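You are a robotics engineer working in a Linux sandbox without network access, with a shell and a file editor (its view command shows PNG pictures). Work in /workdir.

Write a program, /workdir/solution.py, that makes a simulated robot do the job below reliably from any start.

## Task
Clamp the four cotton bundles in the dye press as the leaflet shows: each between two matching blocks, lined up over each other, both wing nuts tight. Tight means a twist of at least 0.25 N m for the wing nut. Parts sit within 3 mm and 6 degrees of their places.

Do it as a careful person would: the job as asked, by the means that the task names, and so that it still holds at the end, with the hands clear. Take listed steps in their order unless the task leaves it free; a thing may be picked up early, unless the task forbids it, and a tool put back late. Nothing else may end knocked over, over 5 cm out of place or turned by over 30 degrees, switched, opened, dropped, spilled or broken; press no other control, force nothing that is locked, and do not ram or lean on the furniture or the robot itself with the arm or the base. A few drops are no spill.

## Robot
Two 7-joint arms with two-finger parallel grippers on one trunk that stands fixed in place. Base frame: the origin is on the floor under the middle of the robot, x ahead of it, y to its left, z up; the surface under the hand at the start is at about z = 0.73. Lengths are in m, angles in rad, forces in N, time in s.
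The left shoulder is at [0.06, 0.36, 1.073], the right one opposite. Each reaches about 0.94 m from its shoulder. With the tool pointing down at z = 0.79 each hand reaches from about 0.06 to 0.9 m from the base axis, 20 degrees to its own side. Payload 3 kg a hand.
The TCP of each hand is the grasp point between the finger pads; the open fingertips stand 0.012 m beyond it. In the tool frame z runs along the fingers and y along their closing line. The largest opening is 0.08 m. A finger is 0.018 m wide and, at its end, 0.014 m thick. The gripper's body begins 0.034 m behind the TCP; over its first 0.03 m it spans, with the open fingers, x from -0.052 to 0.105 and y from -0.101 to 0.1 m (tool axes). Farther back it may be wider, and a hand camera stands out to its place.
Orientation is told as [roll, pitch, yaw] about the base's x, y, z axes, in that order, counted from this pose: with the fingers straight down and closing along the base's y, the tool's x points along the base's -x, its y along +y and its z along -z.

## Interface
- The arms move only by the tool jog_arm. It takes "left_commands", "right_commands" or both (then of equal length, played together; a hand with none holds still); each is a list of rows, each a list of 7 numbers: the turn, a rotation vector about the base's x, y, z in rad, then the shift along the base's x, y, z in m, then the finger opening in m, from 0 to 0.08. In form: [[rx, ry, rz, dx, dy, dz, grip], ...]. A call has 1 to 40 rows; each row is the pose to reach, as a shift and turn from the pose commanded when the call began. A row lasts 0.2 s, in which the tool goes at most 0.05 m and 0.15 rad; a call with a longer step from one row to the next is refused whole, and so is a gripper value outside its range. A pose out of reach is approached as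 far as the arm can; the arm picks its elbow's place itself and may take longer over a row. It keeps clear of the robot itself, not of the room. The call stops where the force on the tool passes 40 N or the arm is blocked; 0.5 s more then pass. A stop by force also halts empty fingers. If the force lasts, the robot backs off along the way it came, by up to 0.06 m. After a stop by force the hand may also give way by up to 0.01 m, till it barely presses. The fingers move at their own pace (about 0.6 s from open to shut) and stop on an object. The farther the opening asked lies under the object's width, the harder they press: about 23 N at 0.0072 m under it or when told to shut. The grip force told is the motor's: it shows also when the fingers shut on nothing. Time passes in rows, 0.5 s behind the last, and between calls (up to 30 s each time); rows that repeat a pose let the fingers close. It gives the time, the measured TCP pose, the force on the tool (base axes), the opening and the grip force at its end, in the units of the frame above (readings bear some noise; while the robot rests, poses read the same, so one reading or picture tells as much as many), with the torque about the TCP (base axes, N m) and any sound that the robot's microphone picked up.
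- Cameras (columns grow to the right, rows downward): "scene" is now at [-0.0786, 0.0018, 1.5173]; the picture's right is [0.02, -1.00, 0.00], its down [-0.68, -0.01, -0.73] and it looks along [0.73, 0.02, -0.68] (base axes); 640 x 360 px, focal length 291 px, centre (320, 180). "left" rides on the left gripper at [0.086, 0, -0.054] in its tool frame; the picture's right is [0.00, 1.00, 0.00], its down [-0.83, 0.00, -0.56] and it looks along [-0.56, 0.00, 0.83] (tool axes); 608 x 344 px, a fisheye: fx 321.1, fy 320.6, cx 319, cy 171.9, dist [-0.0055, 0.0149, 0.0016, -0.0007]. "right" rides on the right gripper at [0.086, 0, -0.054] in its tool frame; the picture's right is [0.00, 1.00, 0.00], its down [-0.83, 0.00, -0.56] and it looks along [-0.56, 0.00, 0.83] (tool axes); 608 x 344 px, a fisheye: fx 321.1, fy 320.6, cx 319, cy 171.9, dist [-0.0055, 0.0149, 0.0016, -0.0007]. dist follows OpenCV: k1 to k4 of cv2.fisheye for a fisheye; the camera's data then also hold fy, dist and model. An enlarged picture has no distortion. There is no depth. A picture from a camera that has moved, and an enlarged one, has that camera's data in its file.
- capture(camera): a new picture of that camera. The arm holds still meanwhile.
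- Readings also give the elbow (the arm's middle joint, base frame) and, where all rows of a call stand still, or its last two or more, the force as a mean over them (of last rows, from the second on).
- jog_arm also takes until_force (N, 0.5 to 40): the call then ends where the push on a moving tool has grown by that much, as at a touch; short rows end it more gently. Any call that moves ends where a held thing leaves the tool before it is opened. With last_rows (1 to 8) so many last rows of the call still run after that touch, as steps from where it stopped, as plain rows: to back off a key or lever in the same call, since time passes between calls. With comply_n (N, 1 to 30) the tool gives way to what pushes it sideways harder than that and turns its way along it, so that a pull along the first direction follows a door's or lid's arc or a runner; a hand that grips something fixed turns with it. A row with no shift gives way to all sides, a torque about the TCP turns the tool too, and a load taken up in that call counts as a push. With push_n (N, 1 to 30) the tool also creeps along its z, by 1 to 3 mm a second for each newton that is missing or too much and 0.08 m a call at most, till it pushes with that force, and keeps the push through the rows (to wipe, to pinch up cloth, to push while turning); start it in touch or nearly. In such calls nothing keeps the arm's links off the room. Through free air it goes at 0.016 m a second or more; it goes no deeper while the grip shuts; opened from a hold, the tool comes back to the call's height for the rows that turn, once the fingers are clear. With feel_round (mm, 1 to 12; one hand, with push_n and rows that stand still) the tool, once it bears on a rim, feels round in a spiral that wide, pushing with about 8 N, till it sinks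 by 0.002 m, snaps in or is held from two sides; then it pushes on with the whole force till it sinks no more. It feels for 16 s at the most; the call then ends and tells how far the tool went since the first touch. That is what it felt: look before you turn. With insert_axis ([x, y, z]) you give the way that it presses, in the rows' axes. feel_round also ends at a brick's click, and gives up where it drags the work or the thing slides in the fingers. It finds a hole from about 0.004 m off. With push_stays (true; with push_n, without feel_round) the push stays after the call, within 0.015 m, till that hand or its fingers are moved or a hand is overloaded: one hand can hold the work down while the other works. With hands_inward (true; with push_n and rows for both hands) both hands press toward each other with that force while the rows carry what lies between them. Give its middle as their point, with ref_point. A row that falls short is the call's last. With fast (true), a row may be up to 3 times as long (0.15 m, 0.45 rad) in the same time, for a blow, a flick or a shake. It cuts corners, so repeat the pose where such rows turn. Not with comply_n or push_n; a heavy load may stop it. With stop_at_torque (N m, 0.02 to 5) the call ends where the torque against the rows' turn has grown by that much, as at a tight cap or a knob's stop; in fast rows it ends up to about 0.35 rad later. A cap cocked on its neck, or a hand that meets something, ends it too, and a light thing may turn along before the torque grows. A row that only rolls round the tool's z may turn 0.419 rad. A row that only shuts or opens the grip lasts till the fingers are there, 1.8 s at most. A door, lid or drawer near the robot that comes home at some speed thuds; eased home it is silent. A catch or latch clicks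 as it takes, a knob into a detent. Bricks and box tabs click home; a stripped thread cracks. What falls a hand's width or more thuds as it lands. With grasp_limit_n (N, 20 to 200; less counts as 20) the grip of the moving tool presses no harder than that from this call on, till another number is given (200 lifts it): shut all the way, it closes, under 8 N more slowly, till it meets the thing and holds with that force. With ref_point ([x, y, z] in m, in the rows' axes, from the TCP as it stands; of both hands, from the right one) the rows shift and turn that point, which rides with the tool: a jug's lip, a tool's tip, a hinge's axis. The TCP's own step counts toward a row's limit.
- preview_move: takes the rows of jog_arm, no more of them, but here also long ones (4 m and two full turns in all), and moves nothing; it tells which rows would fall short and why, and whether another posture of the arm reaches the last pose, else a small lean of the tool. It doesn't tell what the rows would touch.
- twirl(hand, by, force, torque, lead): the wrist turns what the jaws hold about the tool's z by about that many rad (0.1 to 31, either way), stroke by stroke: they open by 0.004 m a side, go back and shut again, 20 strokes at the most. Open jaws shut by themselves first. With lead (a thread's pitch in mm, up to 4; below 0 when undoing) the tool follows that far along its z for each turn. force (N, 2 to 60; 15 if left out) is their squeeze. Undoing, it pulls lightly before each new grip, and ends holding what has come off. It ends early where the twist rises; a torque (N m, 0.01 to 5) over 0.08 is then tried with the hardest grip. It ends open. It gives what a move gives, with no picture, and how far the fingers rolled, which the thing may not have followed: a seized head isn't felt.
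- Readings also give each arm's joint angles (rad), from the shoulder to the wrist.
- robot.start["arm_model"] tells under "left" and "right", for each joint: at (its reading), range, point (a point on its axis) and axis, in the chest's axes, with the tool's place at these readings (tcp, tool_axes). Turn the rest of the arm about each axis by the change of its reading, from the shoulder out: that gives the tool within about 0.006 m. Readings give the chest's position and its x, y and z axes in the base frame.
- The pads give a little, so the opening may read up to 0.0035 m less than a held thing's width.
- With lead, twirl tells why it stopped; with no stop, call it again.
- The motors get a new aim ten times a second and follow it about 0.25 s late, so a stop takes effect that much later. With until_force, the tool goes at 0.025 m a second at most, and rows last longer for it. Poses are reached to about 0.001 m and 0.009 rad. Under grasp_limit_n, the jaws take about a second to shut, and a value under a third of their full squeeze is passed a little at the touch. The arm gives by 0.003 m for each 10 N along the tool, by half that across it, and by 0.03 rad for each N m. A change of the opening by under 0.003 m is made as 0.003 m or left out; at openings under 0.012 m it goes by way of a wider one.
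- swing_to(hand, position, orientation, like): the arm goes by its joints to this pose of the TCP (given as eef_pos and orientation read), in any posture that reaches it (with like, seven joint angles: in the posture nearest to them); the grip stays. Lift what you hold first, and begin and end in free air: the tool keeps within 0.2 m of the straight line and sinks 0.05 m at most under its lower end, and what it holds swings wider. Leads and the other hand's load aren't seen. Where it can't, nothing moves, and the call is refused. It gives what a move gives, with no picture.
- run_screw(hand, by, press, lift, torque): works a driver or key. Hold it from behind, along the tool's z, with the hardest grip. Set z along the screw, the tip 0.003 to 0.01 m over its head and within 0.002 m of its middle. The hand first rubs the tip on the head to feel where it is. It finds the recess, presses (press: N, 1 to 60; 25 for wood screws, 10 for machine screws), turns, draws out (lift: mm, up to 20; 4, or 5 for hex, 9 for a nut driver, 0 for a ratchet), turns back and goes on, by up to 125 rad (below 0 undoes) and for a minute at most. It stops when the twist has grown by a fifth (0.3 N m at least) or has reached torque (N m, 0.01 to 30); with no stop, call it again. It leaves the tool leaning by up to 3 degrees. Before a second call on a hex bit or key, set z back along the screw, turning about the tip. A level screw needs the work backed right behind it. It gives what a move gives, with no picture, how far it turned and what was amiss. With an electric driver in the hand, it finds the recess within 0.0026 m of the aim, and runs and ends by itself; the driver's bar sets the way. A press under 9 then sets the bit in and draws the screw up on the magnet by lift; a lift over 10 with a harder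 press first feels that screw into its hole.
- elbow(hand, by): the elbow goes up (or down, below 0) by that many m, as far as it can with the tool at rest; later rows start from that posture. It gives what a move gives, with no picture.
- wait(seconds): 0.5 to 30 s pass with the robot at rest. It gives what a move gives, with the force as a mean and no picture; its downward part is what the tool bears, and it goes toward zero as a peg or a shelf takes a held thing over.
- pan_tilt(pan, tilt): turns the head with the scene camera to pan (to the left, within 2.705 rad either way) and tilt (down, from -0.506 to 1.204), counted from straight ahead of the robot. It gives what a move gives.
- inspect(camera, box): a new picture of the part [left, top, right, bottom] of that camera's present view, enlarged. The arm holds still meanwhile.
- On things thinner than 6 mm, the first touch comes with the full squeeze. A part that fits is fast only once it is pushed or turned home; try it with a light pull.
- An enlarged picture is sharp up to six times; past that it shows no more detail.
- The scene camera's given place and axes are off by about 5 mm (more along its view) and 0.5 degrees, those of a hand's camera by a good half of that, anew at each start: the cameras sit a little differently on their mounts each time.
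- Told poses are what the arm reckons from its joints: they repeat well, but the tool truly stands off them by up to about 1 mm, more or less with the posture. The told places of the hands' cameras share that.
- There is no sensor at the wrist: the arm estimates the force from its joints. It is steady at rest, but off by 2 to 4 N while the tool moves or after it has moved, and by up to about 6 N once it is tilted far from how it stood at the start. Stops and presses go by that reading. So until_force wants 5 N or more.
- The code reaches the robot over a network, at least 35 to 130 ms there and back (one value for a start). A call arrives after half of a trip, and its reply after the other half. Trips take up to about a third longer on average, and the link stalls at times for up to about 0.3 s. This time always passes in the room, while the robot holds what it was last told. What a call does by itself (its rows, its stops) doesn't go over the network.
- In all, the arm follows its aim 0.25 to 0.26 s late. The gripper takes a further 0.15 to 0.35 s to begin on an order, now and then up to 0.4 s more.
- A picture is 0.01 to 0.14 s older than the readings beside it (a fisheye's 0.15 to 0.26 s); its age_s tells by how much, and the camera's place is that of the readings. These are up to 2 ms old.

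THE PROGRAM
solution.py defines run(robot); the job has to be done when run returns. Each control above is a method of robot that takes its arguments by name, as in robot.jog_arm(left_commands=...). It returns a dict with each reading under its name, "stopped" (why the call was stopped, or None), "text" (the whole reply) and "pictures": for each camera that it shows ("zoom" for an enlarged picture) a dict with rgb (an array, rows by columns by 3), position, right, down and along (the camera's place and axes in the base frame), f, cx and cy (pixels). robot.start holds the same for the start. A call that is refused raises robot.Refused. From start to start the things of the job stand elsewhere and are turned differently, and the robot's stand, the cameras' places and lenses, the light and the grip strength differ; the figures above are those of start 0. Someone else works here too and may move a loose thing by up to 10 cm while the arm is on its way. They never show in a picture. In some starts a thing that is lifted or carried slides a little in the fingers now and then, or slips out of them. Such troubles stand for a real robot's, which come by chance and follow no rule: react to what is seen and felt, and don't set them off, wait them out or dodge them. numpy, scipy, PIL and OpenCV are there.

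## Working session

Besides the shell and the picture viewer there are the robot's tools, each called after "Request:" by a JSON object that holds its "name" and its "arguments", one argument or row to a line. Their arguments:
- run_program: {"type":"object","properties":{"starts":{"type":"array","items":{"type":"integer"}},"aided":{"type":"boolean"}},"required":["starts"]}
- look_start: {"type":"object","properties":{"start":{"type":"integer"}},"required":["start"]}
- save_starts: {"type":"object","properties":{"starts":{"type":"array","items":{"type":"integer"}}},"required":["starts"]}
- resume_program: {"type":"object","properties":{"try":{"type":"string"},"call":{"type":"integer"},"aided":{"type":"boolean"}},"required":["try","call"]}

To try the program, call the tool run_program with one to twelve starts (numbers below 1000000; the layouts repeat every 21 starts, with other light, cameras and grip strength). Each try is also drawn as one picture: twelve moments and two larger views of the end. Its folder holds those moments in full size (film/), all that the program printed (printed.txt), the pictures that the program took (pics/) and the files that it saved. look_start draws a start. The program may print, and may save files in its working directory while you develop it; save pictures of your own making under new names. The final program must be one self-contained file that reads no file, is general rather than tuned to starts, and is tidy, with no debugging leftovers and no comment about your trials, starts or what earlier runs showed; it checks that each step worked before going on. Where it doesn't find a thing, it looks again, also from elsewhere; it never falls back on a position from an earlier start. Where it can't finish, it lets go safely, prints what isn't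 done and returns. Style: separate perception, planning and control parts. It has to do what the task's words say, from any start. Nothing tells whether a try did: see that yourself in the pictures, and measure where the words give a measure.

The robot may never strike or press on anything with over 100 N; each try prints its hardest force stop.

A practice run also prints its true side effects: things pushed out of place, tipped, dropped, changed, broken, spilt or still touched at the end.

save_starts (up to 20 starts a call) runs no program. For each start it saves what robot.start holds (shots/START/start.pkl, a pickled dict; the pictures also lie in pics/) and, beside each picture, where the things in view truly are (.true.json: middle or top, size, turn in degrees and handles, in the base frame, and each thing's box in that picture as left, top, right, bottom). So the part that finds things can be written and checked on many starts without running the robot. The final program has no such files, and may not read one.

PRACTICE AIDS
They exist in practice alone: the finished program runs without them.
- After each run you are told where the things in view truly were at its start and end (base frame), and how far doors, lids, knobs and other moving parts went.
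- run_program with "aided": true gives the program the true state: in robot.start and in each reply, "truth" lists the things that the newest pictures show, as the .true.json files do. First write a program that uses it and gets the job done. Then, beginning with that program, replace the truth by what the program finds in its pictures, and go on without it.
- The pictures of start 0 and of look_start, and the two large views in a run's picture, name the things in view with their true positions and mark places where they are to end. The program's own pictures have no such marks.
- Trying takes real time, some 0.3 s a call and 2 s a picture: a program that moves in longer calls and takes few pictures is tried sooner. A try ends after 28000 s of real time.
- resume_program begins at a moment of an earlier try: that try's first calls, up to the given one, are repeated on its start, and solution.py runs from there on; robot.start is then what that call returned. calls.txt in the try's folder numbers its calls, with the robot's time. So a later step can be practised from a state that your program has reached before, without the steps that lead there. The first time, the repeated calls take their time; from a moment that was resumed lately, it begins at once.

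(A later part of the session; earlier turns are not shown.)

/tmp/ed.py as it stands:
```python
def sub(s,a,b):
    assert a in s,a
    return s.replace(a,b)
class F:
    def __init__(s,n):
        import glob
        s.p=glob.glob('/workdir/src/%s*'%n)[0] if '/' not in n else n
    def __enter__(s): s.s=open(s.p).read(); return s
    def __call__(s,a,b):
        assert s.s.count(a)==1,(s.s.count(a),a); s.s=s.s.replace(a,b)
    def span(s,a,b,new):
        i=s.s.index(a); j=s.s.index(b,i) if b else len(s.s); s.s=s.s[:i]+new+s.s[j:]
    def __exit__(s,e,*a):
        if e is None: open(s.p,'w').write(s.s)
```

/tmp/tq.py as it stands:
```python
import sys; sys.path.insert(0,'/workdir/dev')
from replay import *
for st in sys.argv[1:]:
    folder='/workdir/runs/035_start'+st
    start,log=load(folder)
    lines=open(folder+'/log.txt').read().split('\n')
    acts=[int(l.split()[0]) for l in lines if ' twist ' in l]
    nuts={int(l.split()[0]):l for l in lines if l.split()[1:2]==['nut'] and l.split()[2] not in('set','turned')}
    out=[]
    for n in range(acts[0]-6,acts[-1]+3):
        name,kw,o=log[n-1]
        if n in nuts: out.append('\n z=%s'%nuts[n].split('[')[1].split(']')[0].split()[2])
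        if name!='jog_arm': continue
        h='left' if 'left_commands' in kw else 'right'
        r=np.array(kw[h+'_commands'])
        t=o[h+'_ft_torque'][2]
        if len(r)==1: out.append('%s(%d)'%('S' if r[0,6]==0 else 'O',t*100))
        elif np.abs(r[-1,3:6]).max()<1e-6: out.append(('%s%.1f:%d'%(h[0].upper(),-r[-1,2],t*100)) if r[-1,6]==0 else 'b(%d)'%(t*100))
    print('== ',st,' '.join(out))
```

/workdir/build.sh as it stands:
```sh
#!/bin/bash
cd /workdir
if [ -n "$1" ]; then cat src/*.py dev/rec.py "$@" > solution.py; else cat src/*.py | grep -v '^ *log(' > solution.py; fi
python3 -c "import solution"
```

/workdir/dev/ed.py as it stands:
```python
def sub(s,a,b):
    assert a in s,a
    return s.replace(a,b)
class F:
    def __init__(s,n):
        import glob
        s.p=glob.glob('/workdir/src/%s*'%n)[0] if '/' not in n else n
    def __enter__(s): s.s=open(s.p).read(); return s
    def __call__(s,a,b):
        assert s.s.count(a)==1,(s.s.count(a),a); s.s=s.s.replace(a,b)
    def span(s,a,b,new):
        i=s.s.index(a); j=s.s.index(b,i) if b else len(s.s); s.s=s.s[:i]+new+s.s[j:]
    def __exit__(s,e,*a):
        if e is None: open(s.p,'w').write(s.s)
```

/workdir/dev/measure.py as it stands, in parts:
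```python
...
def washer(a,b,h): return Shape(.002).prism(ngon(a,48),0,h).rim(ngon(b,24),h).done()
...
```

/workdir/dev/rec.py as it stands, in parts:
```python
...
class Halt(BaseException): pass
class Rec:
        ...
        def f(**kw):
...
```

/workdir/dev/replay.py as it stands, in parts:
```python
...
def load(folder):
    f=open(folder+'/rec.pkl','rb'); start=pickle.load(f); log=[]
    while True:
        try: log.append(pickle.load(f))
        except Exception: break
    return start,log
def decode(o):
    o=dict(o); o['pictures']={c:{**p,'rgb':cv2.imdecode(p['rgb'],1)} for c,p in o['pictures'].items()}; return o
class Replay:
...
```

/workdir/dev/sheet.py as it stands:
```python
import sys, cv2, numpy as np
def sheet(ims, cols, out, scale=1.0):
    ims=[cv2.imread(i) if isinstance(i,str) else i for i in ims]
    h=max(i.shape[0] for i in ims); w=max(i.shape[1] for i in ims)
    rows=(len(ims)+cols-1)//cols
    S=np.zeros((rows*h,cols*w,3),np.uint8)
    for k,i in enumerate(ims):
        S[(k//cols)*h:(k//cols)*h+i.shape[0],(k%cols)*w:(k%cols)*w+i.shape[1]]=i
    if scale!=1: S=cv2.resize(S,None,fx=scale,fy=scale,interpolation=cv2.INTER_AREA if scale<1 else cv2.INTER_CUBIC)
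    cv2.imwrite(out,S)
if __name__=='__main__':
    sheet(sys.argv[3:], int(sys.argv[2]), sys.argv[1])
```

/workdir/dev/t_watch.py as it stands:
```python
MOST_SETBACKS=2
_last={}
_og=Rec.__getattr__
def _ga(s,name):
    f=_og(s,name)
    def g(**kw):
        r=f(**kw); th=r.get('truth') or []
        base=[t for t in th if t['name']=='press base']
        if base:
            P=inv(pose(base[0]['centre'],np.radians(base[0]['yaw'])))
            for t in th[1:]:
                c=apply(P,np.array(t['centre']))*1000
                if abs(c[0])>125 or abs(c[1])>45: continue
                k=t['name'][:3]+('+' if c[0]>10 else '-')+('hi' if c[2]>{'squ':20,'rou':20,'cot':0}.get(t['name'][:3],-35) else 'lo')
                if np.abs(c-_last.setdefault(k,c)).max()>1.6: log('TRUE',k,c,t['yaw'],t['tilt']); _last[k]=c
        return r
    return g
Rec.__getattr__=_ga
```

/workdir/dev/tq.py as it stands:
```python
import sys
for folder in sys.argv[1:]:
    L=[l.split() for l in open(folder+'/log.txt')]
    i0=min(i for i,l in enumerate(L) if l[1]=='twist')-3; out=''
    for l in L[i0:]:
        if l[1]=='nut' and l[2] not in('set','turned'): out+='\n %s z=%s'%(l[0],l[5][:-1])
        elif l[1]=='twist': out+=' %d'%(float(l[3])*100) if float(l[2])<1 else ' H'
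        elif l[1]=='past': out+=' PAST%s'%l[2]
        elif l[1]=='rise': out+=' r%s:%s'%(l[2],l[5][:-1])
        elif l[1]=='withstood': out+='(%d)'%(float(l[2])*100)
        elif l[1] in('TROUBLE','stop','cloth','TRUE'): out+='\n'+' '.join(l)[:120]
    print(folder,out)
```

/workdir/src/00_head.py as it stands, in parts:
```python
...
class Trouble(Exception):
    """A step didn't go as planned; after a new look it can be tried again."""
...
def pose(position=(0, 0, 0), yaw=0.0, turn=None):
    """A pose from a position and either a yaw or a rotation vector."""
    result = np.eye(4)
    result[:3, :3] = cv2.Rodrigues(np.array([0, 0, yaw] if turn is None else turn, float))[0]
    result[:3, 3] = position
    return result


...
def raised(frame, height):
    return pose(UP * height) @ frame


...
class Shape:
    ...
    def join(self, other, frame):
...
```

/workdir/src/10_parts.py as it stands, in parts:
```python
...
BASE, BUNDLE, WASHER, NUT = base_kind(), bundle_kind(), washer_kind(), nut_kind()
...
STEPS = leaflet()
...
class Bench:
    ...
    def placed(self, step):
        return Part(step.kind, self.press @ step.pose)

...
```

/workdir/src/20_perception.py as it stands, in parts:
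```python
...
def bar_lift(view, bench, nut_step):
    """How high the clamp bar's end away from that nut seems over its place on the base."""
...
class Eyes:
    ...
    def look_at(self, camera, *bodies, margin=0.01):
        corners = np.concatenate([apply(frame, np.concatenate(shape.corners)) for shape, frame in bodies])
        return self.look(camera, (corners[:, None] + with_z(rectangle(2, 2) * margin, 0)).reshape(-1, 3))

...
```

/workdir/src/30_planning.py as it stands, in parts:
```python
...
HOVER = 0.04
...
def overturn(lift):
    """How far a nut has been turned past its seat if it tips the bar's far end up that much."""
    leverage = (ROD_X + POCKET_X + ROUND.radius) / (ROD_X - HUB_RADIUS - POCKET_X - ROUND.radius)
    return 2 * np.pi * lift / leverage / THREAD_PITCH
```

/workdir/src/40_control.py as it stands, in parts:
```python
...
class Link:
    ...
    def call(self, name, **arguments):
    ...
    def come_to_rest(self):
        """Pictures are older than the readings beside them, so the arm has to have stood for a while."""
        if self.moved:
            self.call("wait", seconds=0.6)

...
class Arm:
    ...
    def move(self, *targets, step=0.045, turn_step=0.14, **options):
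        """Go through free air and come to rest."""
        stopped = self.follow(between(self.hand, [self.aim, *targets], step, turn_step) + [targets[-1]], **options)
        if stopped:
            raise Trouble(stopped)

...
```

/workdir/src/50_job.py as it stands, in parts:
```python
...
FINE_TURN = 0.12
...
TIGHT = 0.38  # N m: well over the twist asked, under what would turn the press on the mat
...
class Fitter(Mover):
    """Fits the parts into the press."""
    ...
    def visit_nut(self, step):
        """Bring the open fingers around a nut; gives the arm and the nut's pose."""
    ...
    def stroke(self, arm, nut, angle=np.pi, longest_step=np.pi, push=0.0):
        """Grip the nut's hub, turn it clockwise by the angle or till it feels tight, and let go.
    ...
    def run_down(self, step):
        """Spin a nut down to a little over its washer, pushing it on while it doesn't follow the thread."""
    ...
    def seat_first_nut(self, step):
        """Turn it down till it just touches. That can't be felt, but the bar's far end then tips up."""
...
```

Request:
{"name": "resume_program", "arguments": {
  "try": "036_start5",
  "call": 496,
  "aided": true
}}

```text
start 5: the program ran to its end; ended at 1124 s after 226 calls; force stops 0; side effects: none; picture: runs/041_start5/film.png
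truly, at the start (base frame, m): press base middle [0.673, -0.042, 0.817], turned -90.0 degrees; middle board middle [0.732, 0.258, 0.745], turned -90.0 degrees; clamp bar middle [0.734, -0.342, 0.746], turned -90.0 degrees; triangle block middle [0.546, 0.207, 0.746], turned -90.0 degrees; triangle block middle [0.636, 0.127, 0.746], turned -120.0 degrees; cotton bundle middle [0.539, -0.282, 0.748], turned -96.0 degrees; hexagon block middle [0.632, 0.363, 0.746], turned -65.0 degrees; hexagon block middle [0.542, 0.285, 0.746], turned -95.0 degrees; cotton bundle middle [0.539, -0.382, 0.748], turned -92.0 degrees; round block middle [0.632, 0.207, 0.746], turned -40.0 degrees; round block middle [0.542, 0.129, 0.746], turned -70.0 degrees; cotton bundle middle [0.634, -0.282, 0.748], turned -88.0 degrees; square block middle [0.542, 0.363, 0.746], turned -15.0 degrees; square block middle [0.632, 0.285, 0.746], turned -45.0 degrees; cotton bundle middle [0.634, -0.382, 0.748], turned -84.0 degrees; thick washer middle [0.534, -0.031, 0.743], turned 19.0 degrees
truly, at the end (base frame, m): press base middle [0.58, 0.008, 0.817], turned -148.0 degrees; middle board middle [0.581, 0.007, 0.813], turned -148.0 degrees; clamp bar middle [0.58, 0.006, 0.868], turned -148.0 degrees; triangle block middle [0.618, 0.026, 0.767], turned -147.0 degrees; triangle block middle [0.619, 0.033, 0.801], turned -27.0 degrees; cotton bundle middle [0.546, -0.015, 0.784], turned -148.0 degrees; hexagon block middle [0.546, -0.015, 0.8], turned -148.0 degrees; hexagon block middle [0.545, -0.015, 0.767], turned -147.0 degrees; cotton bundle middle [0.546, -0.015, 0.838], turned -148.0 degrees; round block middle [0.615, 0.028, 0.855], turned -98.0 degrees; round block middle [0.616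, 0.029, 0.822], turned -128.0 degrees; cotton bundle middle [0.615, 0.029, 0.784], turned -148.0 degrees; square block middle [0.546, -0.016, 0.821], turned -58.0 degrees; square block middle [0.545, -0.015, 0.854], turned -148.0 degrees; cotton bundle middle [0.615, 0.028, 0.838], turned -148.0 degrees; thick washer middle [0.672, 0.064, 0.88], turned -32.0 degrees
Looking again: the wing nut jams before it is down
Looking again: the press can't be made out
Looking again: the press can't be made out
UNDONE ['tightening the wing nuts'] 18
cpu 50
```

```bash
cd /workdir; python3 dev/tq.py runs/041_start5 | sed 's/ r0[^ ]*//g'; grep " press " runs/041_start5/log.txt | cut -d' ' -f1,3-6 | tr '\n' ';'
```

```text
runs/041_start5 
 13 z=6.0 H(7) H(-5) H(-5) H(4)
 36 z=3.7 H(6) H(-4)
 48 z=2.1 10 -3 -3 1(-4) PAST0.01 -15 -4 -12 -11(-5) PAST0.07 -3 -14 -1 1(-4) PAST0.07 -3 -4 -5 -7(-4) PAST0.13 -17 -7 -13 -4(-3) PAST0.27 1 -16 0 1(2) PAST0.08 0 -1 -2 7(2) PAST0.08 -1 -1
125 TRUE thi-hi [-107.0 -1.0 64.0] 27.00 0 -1 -4(-4) PAST-0.05
133 TRUE cla-hi [1.0 0.0 53.0] -90.00 1
133 TRUE thi-hi [-107.0 -1.0 66.0] 28.00 1 -3 -5 -11 -9(-5) PAST3.11 3(4)
 151 z=8.6 H(-1) H(3) H(-7) H(-4)
 174 z=6.4 H(7) H(2)
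188 TRUE thi-hi [-107.0 1.0 65.0] 27.00 1 H(0) H(0)
 196 z=4.1 H(-4) H
207 TRUE rou-hi [-40.0 1.0 38.0] -40.00 0
207 TRUE cot-hi [-40.0 2.0 22.0] -90.00 0(4)
210 TRUE rou-lo [-41.0 1.0 5.0] -70.00 0
211 TRUE cla-hi [1.1 1.7 51.0] -148.00 0
211 TRUE thi-hi [-107.7 1.3 63.0] -32.00 0 H(52)
212 TROUBLE the wing nut jams before it is down
219 TROUBLE the press can't be made out
224 TROUBLE the press can't be made out
5 press 0.79/1381 [-0.5 -0.1;6 0.96/234 [-0.2 0.0 -0.2];12 0.96/280 [0.1 -0.2 0.2];150 0.84/280 [-0.1 -0.2 0.1];219 press 0.21/1389 [-1.0 -0.1;219 press 0.31/1393 [110.8 -84.2;219 the press can't be;224 press 0.21/1381 [-1.1 0.2;224 press 0.31/1364 [112.4 -79.6;224 the press can't be;
```

```bash
cd /workdir
cat > dev/t_x.py <<'E'
FROM='/workdir/runs/036_start5/state_496.pkl'
def _t(self):
    nuts=[s for s in STEPS if s.kind is NUT][::-1]; step=nuts[0]
    def lift(): return bar_lift(self.eyes.look_at("scene", self.bench.press_body), self.bench, step)
    def snap(tag,nut,s,tw):
        self.link.come_to_rest(); self.link.call('inspect',camera='scene',box=[284,137,376,190]); log('curve',tag,'%.2f %.2f'%((nut[2,3]-self.bench.placed(s).pose[2,3])*1000,tw))
    arm,nut=self.run_down(step)
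    for k in range(3): nut,_=self.stroke(arm,nut)
    h=lift(); snap('R',nut,step,0)
    for k in range(20):
        nut,tw=self.stroke(arm,nut,0.8); b,h=h,lift()
        if h-b>0.001: break
    snap('R',nut,step,tw)
    for k in range(20):
        nut,tw=self.stroke(arm,nut,-0.4); b,h=h,lift()
        if b-h>0.001: break
    snap('R',nut,step,tw); arm.move(raised(arm.aim,HOVER))
    arm,nut=self.visit_nut(nuts[1])
    for k in range(8): nut,_=self.stroke(arm,nut)
    for s in (nuts[::-1]*3):
        arm,nut=self.visit_nut(s)
        for k in range(40):
            nut,tw=self.stroke(arm,nut,0.36,FINE_TURN); snap('RL'[s is nuts[1]],nut,s,tw)
            if tw>0.38: break
        arm.move(raised(arm.aim,HOVER))
    raise Halt()
Fitter.tighten=_t
E
./build.sh dev/t_watch.py dev/t_x.py
cat > dev/curve.py <<'E'
import sys; sys.path.insert(0,'dev')
from replay import *
folder=sys.argv[1]
start,log=load(folder)
def edge(im,x0,x1,y0,y1,ax=1):
    p=im[y0:y1,x0:x1].astype(float).mean(ax); g=np.linalg.norm(np.diff(p,axis=0),axis=1); k=g.argmax(); a=max(k-3,0); w=g[a:k+4]**2
    return (w*np.arange(a,a+len(w))).sum()/w.sum()
ref=None
print('barL barR boardL boardR baseL baseR | y of: bundle hiL hiR loL loR board base')
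for l in open(folder+'/log.txt'):
    l=l.split()
    if l[1]!='curve': continue
    p=decode(log[int(l[0])-1][2])['pictures']['zoom']; im=p['rgb']
    e=np.array([edge(im,115,165,120,140),edge(im,470,515,120,142),edge(im,115,165,190,204),edge(im,470,515,190,204),edge(im,70,130,315,335),edge(im,490,550,315,335),
      *[edge(im,x-12,x+12,y,y+14,0)*0.77 for x,y in((176,162),(460,162),(180,240),(452,240),(54,196),(61,300))]])
    if ref is None: ref=e
    print(*l[2:],' '.join('%d'%round(v) for v in (ref-e)*1.03/p['f']*10000/0.77),end='; ' if l[2]=='L' and float(l[4])<0.1 and float(l[3])>2.9 else '\n')
E
```

```text
(no output)
```

Request:
{"name": "resume_program", "arguments": {
  "try": "036_start5",
  "call": 496,
  "aided": true
}}

```text
start 5: the program ran to its end; ended at 1493 s after 603 calls; force stops 0; side effects: none; picture: runs/042_start5/film.png
truly, at the start (base frame, m): press base middle [0.673, -0.042, 0.817], turned -90.0 degrees; middle board middle [0.732, 0.258, 0.745], turned -90.0 degrees; clamp bar middle [0.734, -0.342, 0.746], turned -90.0 degrees; triangle block middle [0.546, 0.207, 0.746], turned -90.0 degrees; triangle block middle [0.636, 0.127, 0.746], turned -120.0 degrees; cotton bundle middle [0.539, -0.282, 0.748], turned -96.0 degrees; hexagon block middle [0.632, 0.363, 0.746], turned -65.0 degrees; hexagon block middle [0.542, 0.285, 0.746], turned -95.0 degrees; cotton bundle middle [0.539, -0.382, 0.748], turned -92.0 degrees; round block middle [0.632, 0.207, 0.746], turned -40.0 degrees; round block middle [0.542, 0.129, 0.746], turned -70.0 degrees; cotton bundle middle [0.634, -0.282, 0.748], turned -88.0 degrees; square block middle [0.542, 0.363, 0.746], turned -15.0 degrees; square block middle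 [0.632, 0.285, 0.746], turned -45.0 degrees; cotton bundle middle [0.634, -0.382, 0.748], turned -84.0 degrees; thick washer middle [0.534, -0.031, 0.743], turned 19.0 degrees
truly, at the end (base frame, m): press base middle [0.672, -0.042, 0.817], turned -90.0 degrees; middle board middle [0.673, -0.042, 0.813], turned -90.0 degrees; clamp bar middle [0.673, -0.043, 0.868], turned -90.0 degrees; triangle block middle [0.677, 0.0, 0.767], turned -89.0 degrees; triangle block middle [0.671, 0.004, 0.8], turned 30.0 degrees; cotton bundle middle [0.672, -0.082, 0.784], turned -90.0 degrees; hexagon block middle [0.672, -0.083, 0.8], turned -90.0 degrees; hexagon block middle [0.672, -0.083, 0.767], turned -90.0 degrees; cotton bundle middle [0.673, -0.083, 0.838], turned -90.0 degrees; round block middle [0.673, 0.0, 0.855], turned -40.0 degrees; round block middle [0.673, 0.001, 0.822], turned -70.0 degrees; cotton bundle middle [0.673, -0.001, 0.784], turned -90.0 degrees; square block middle [0.673, -0.083, 0.821], turned 0.0 degrees; square block middle [0.672, -0.083, 0.854], turned -90.0 degrees; cotton bundle middle [0.673, 0.0, 0.838], turned -90.0 degrees; thick washer middle [0.672, 0.065, 0.88], turned 27.0 degrees
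halted at 18
cpu 10
```

```bash
cd /workdir; python3 dev/curve.py runs/042_start5; grep -E "TRUE|TROUBLE" runs/042_start5/log.txt
```

```text
barL barR boardL boardR baseL baseR | y of: bundle hiL hiR loL loR board base
R -0.05 0.00 0 0 0 0 0 0 0 0 0 0 0 0
R -0.84 -0.04 23 4 1 1 0 0 0 -1 0 1 0 0
R -0.52 0.05 5 -5 3 -2 0 -1 -1 1 0 1 1 0
L 3.17 -0.05 1 -12 1 -6 0 -4 2 1 3 1 5 1; L 3.09 -0.04 1 -12 1 -6 -1 -4 2 1 2 4 5 1; L 3.02 -0.06 1 -13 2 -6 -1 -4 1 3 0 5 5 1; L 2.95 -0.04 -2 -13 -1 -7 -7 -4 1 2 1 7 6 2; L 2.88 0.00 -2 -12 0 -7 -7 -4 1 2 2 8 6 2
L 2.81 -0.04 -2 -13 0 -7 -7 -4 2 3 2 8 6 1
L 2.74 0.00 -2 -13 0 -7 -7 -4 2 3 1 5 6 1
L 2.66 -0.04 -1 -12 -1 -7 -7 -4 3 3 2 6 6 1
L 2.59 -0.02 -1 -12 -1 -6 -7 -4 2 3 2 8 6 2
L 2.52 -0.04 -1 -12 -1 -7 -7 -4 2 3 1 7 6 2
L 2.45 0.07 -1 -12 -2 -7 -7 -4 1 3 2 8 6 2
L 2.38 -0.04 -1 -12 -1 -7 -7 -4 3 3 2 10 6 2
L 2.31 0.03 -1 -13 -1 -7 -7 -4 1 3 2 9 7 2
L 2.24 0.02 0 -12 0 -7 -7 -4 1 3 4 11 7 2
L 2.16 -0.01 0 -12 1 -7 -7 -4 3 4 3 11 7 1
L 2.09 -0.13 0 -12 1 -6 -7 -4 3 4 2 12 7 2
L 2.02 -0.03 0 -12 1 -6 -7 -4 3 6 3 10 7 3
L 1.95 -0.02 0 -12 1 -6 -8 -4 1 4 2 11 7 0
L 1.88 -0.02 -5 -13 -6 -9 -7 -4 1 1 0 9 6 0
L 1.81 -0.07 0 -12 1 -11 -8 -5 3 2 1 10 7 1
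L 1.73 -0.02 1 -12 2 -11 -1 -4 -7 4 2 9 7 1
L 1.66 -0.04 1 -12 1 -11 -1 -4 2 4 3 10 8 1
L 1.59 -0.02 0 -12 1 -12 -1 -4 3 4 3 10 7 1
L 1.52 -0.04 0 -12 1 -12 -1 -4 -1 4 2 10 7 1
L 1.45 -0.03 0 -12 1 -11 0 -4 2 3 3 10 7 0
L 1.38 -0.03 0 -12 1 -10 0 -4 3 4 2 9 7 0
L 1.30 0.10 -1 -12 2 -10 0 -4 0 6 3 10 7 0
L 1.23 0.09 -1 -13 1 -12 1 -6 3 5 3 8 7 2
L 1.16 0.11 -1 -13 1 -13 1 -6 2 6 3 8 8 3
L 1.09 0.17 -1 -13 2 -13 1 -6 2 6 2 8 8 2
L 1.02 0.27 -2 -15 1 -13 1 -6 3 6 4 8 8 3
L 0.95 0.29 -2 -14 1 -13 1 -6 3 6 2 8 7 2
L 0.87 0.39 -3 -17 1 -13 1 -6 3 6 2 9 8 2
R -0.13 0.12 -2 -12 0 -14 1 -7 3 3 0 8 6 1
R -0.20 0.25 -3 -6 1 -13 1 -7 2 3 0 9 6 1
R -0.27 0.41 -6 -4 1 -12 1 -7 1 3 0 9 6 1
L 1.23 0.62 -7 -5 1 -10 0 -7 1 4 1 9 6 2
R -0.15 0.33 -6 -4 0 -11 0 -6 1 4 0 10 6 2
R -0.23 0.37 -6 -5 0 -12 0 -6 1 3 0 9 6 2
R -0.30 0.49 -6 -7 0 -12 0 -7 1 4 0 10 6 2
L 1.10 0.70 -8 -6 -1 -10 0 -6 1 5 2 11 8 4
R -0.38 0.54 -6 -7 -1 -8 0 -5 3 5 2 12 7 4
91 TRUE thi-hi [-107.0 -1.0 64.0] 27.00 1
98 TRUE cla-hi [1.0 0.0 53.0] -90.00 1
98 TRUE thi-hi [-107.0 -1.0 66.0] 28.00 1
127 TRUE thi-hi [-107.0 0.0 63.0] 27.00 0
173 TRUE cla-hi [1.0 1.0 51.0] -90.00 0
```

```bash
cd /workdir
cat > /tmp/e.py <<'E'
from ed import F
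with F('20') as f:
    f("((0, 3), (2, 12)):","((0, 3), (2, 12), (2, 38)):")
with F('30') as f:
    f.span("def overturn(lift):",None,"")
with F('50') as f:
    f("SEATED = 2.0  # rad: how far the first nut is left past its first touch, for what the bundles will give\n","")
    f("self.bench.placed(step).pose[2, 3] - 0.002)","self.bench.placed(step).pose[2, 3] - 0.0027)")
    f.span("    def seat_first_nut","    def tighten",'''    def seat_first_nut(self, step):
        """Turn it down to its washer. The touch can't be felt, but it tips the bar, so turn back till that lies level."""
        def lift():
            return bar_lift(self.eyes.look_at("scene", self.bench.press_body), self.bench, step)

        arm, nut = self.run_down(step)
        lifts = [lift()] * 2
        while lifts[-1] < lifts[-2] + 0.0009:
            if len(lifts) > 22:
                raise Trouble("the first wing nut doesn't come down on its washer")
            nut, twist = self.stroke(arm, nut, np.pi / 2, 4 * FINE_TURN)
            if twist > TIGHT:
                return arm
            lifts.append(lift())
        for _ in range(9):
            nut, _ = self.stroke(arm, nut, -np.pi / 8)
            if lift() < min(lifts[-3:]) + 0.0006:
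                break
        return arm

    def seat_second_nut(self, step):
        """Turn it down till it clamps the bar against the first one."""
        arm, nut = self.run_down(step)
        for _ in range(20):
            nut, twist = self.stroke(arm, nut, np.pi / 2, 2 * FINE_TURN, 0.75 * TIGHT)
            if twist > 0.6 * TIGHT:
                return arm
        raise Trouble("the second wing nut doesn't come down on its washer")

''')
    f('''                seat(step)
''','''                arm = seat(step)
                self.bench.seated.append(step)
                arm.move(raised(arm.aim, HOVER))
''')
    f("longest_step=np.pi, push=0.0):","longest_step=np.pi, most_twist=1.25 * TIGHT, push=0.0):")
    f("turn it clockwise by the angle or till it feels tight, and let go.","turn it clockwise by the angle or up to the twist, and let go.")
    f("if arm.twist > 1.25 * TIGHT:","if arm.twist > most_twist:")
E
PYTHONPATH=dev python3 /tmp/e.py; tail -12 src/30_planning.py; cat runs/03[5-9]*/log.txt runs/04*/log.txt | awk '$2=="withstood"{printf "%d\n",$3*50}' | sort -n | uniq -c | awk '{printf "%.2f:%d ",$2/50,$1}'
```

```text
# ---- Turning the nuts

def plan_stroke(hand, nut, angle=np.pi):
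    """The tool pose on a nut's hub, and how much of the clockwise angle the wrist can turn from there."""
    hub = nut[:3, 3] + UP * (FINGER_TIP + 0.0035)
    middle, wanted = middle_yaw(hand, hub), np.clip(angle / 2, -1, 1)
    roll = wanted + wrap(yaw_of(nut) - HUB_FLAT - middle - wanted, np.pi)
    return tool_pose(hub, middle + roll), np.clip(angle, roll - 2.6, roll + 2.3)


-0.20:2 -0.16:2 -0.14:1 -0.12:5 -0.10:3 -0.08:4 -0.06:18 -0.04:91 -0.02:43 0.00:46 0.02:30 0.04:20 0.06:13 0.08:6 0.10:5 0.12:4 0.14:3 0.16:1 0.18:1 0.22:1 0.24:1 0.26:3 0.28:1 0.30:2 0.32:1 0.36:3 0.38:2 0.40:1 0.42:2 0.44:1 0.48:2 0.52:2 0.54:3 0.56:5 0.58:1 0.60:1 0.62:1 0.64:2 0.66:1 0.68:1 0.70:1 0.74:2 0.76:2 0.86:1 0.92:2 1.02:1 1.22:1 
```

```bash
cd /workdir && cat > /tmp/e.py <<'E'
from ed import F
with F('50') as f:
    f('''        for _ in range(20):
            nut, twist = self.stroke(arm, nut, np.pi / 2, 2 * FINE_TURN, 0.75 * TIGHT)
            if twist > 0.6 * TIGHT:
                return arm
''','''        in_a_row = 0
        for _ in range(24):
            nut, twist = self.stroke(arm, nut, FINE_TURN if in_a_row else np.pi / 2, 2 * FINE_TURN, 0.75 * TIGHT)
            in_a_row = in_a_row + 1 if twist > 0.55 * TIGHT else 0
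            if in_a_row == 2:
                return arm
''')
    f("self.stroke(arm, nut, 4 * FINE_TURN, FINE_TURN)[1]","self.stroke(arm, nut, np.pi / 2, FINE_TURN)[1]")
    f("nuts * 10","nuts * 6")
E
PYTHONPATH=dev python3 /tmp/e.py; echo "FROM='/workdir/runs/036_start5/state_496.pkl'" > dev/t_x.py; ./build.sh dev/t_watch.py dev/t_x.py
cat > dev/tq.py <<'E'
import sys
for folder in sys.argv[1:]:
    L=[l.split() for l in open(folder+'/log.txt')]
    if not any(l[1]=='twist' for l in L): continue
    i0=min(i for i,l in enumerate(L) if l[1]=='twist')-3; out=''; r=[]; tw=[]
    for l in L[i0:]:
        if l[1]=='nut' and l[2] not in('set','turned'): out+=' | z=%s'%(l[5][:-1])
        elif l[1]=='twist': tw.append(float(l[3])); back=float(l[2])<0
        elif l[1]=='rise':
            r.append(float(l[5][:-1]))
            if len(r)==2: out+='^%.1f'%(r[0]-r[1]); r=[]
        elif l[1]=='withstood':
            w=float(l[2]); out+=' '+('<' if back else '')+('%dx%d'%(len(tw),w*100) if w>0.12 or max(tw)>0.25 else '.'); tw=[]
        elif l[1] in('TROUBLE','stop','cloth','TRUE'): out+='\n'+' '.join(l)[:120]+'\n'
    print(folder,out)
E
```

```text
(no output)
```

Request:
{"name": "resume_program", "arguments": {
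  "try": "036_start5",
  "call": 496,
  "aided": true
}}

```text
start 5: the program ran to its end; ended at 1238 s after 373 calls; force stops 0; side effects: none; picture: runs/043_start5/film.png
truly, at the start (base frame, m): press base middle [0.673, -0.042, 0.817], turned -90.0 degrees; middle board middle [0.732, 0.258, 0.745], turned -90.0 degrees; clamp bar middle [0.734, -0.342, 0.746], turned -90.0 degrees; triangle block middle [0.546, 0.207, 0.746], turned -90.0 degrees; triangle block middle [0.636, 0.127, 0.746], turned -120.0 degrees; cotton bundle middle [0.539, -0.282, 0.748], turned -96.0 degrees; hexagon block middle [0.632, 0.363, 0.746], turned -65.0 degrees; hexagon block middle [0.542, 0.285, 0.746], turned -95.0 degrees; cotton bundle middle [0.539, -0.382, 0.748], turned -92.0 degrees; round block middle [0.632, 0.207, 0.746], turned -40.0 degrees; round block middle [0.542, 0.129, 0.746], turned -70.0 degrees; cotton bundle middle [0.634, -0.282, 0.748], turned -88.0 degrees; square block middle [0.542, 0.363, 0.746], turned -15.0 degrees; square block middle [0.632, 0.285, 0.746], turned -45.0 degrees; cotton bundle middle [0.634, -0.382, 0.748], turned -84.0 degrees; thick washer middle [0.534, -0.031, 0.743], turned 19.0 degrees
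truly, at the end (base frame, m): press base middle [0.672, -0.042, 0.817], turned -90.0 degrees; middle board middle [0.673, -0.042, 0.813], turned -90.0 degrees; clamp bar middle [0.673, -0.043, 0.868], turned -90.0 degrees; triangle block middle [0.677, 0.0, 0.767], turned -89.0 degrees; triangle block middle [0.671, 0.004, 0.8], turned 30.0 degrees; cotton bundle middle [0.673, -0.083, 0.784], turned -90.0 degrees; hexagon block middle [0.673, -0.083, 0.8], turned -90.0 degrees; hexagon block middle [0.673, -0.083, 0.767], turned -89.0 degrees; cotton bundle middle [0.673, -0.083, 0.838], turned -90.0 degrees; round block middle [0.673, 0.0, 0.855], turned -40.0 degrees; round block middle [0.673, 0.001, 0.822], turned -69.0 degrees; cotton bundle middle [0.673, -0.001, 0.784], turned -90.0 degrees; square block middle [0.674, -0.083, 0.821], turned 0.0 degrees; square block middle [0.673, -0.083, 0.854], turned -90.0 degrees; cotton bundle middle [0.673, 0.0, 0.838], turned -90.0 degrees; thick washer middle [0.672, 0.065, 0.88], turned 27.0 degrees
UNDONE [] 18
cpu 8
```

```bash
cd /workdir; python3 dev/tq.py runs/043_start5; ls runs/043_start5 | head -20
```

```text
runs/043_start5  | z=6.3 . . . . | z=3.6 . | z=3.0^0.9 .^0.9 .^1.0 .^1.0 .^1.0 .^1.2 .^1.4 .^1.4 .^1.5 .^1.5
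141 TRUE thi-hi [-107.0 -1.0 64.0] 27.00 0
 .^1.4
149 TRUE cla-hi [1.0 1.0 53.0] -90.00 1

149 TRUE thi-hi [-107.0 -1.0 66.0] 27.00 1
 .^4.4 <.^4.4 <.^3.9 <.^3.7 <.^3.3 <.^3.0
194 TRUE thi-hi [-107.0 0.0 63.0] 27.00 0
 <.^1.5 | z=8.4 . . . . | z=6.6 . . . . | z=4.0 . . | z=2.8 .
281 TRUE cla-hi [1.0 1.0 51.0] -90.00 0
 . 4x15 1x14 6x39 1x48 | z=-0.0 14x40 | z=1.1 2x56 | z=-0.1 5x54
373 cloth [52.3 51.7 51.4 52.0]

calls.txt
film
film.png
log.txt
pics
printed.txt
rec.pkl
solution.py
state_9.pkl
```

```bash
cd /workdir && cat dev/t_full.py && ./build.sh dev/t_full.py
```

```text
MOST_SETBACKS=3
```

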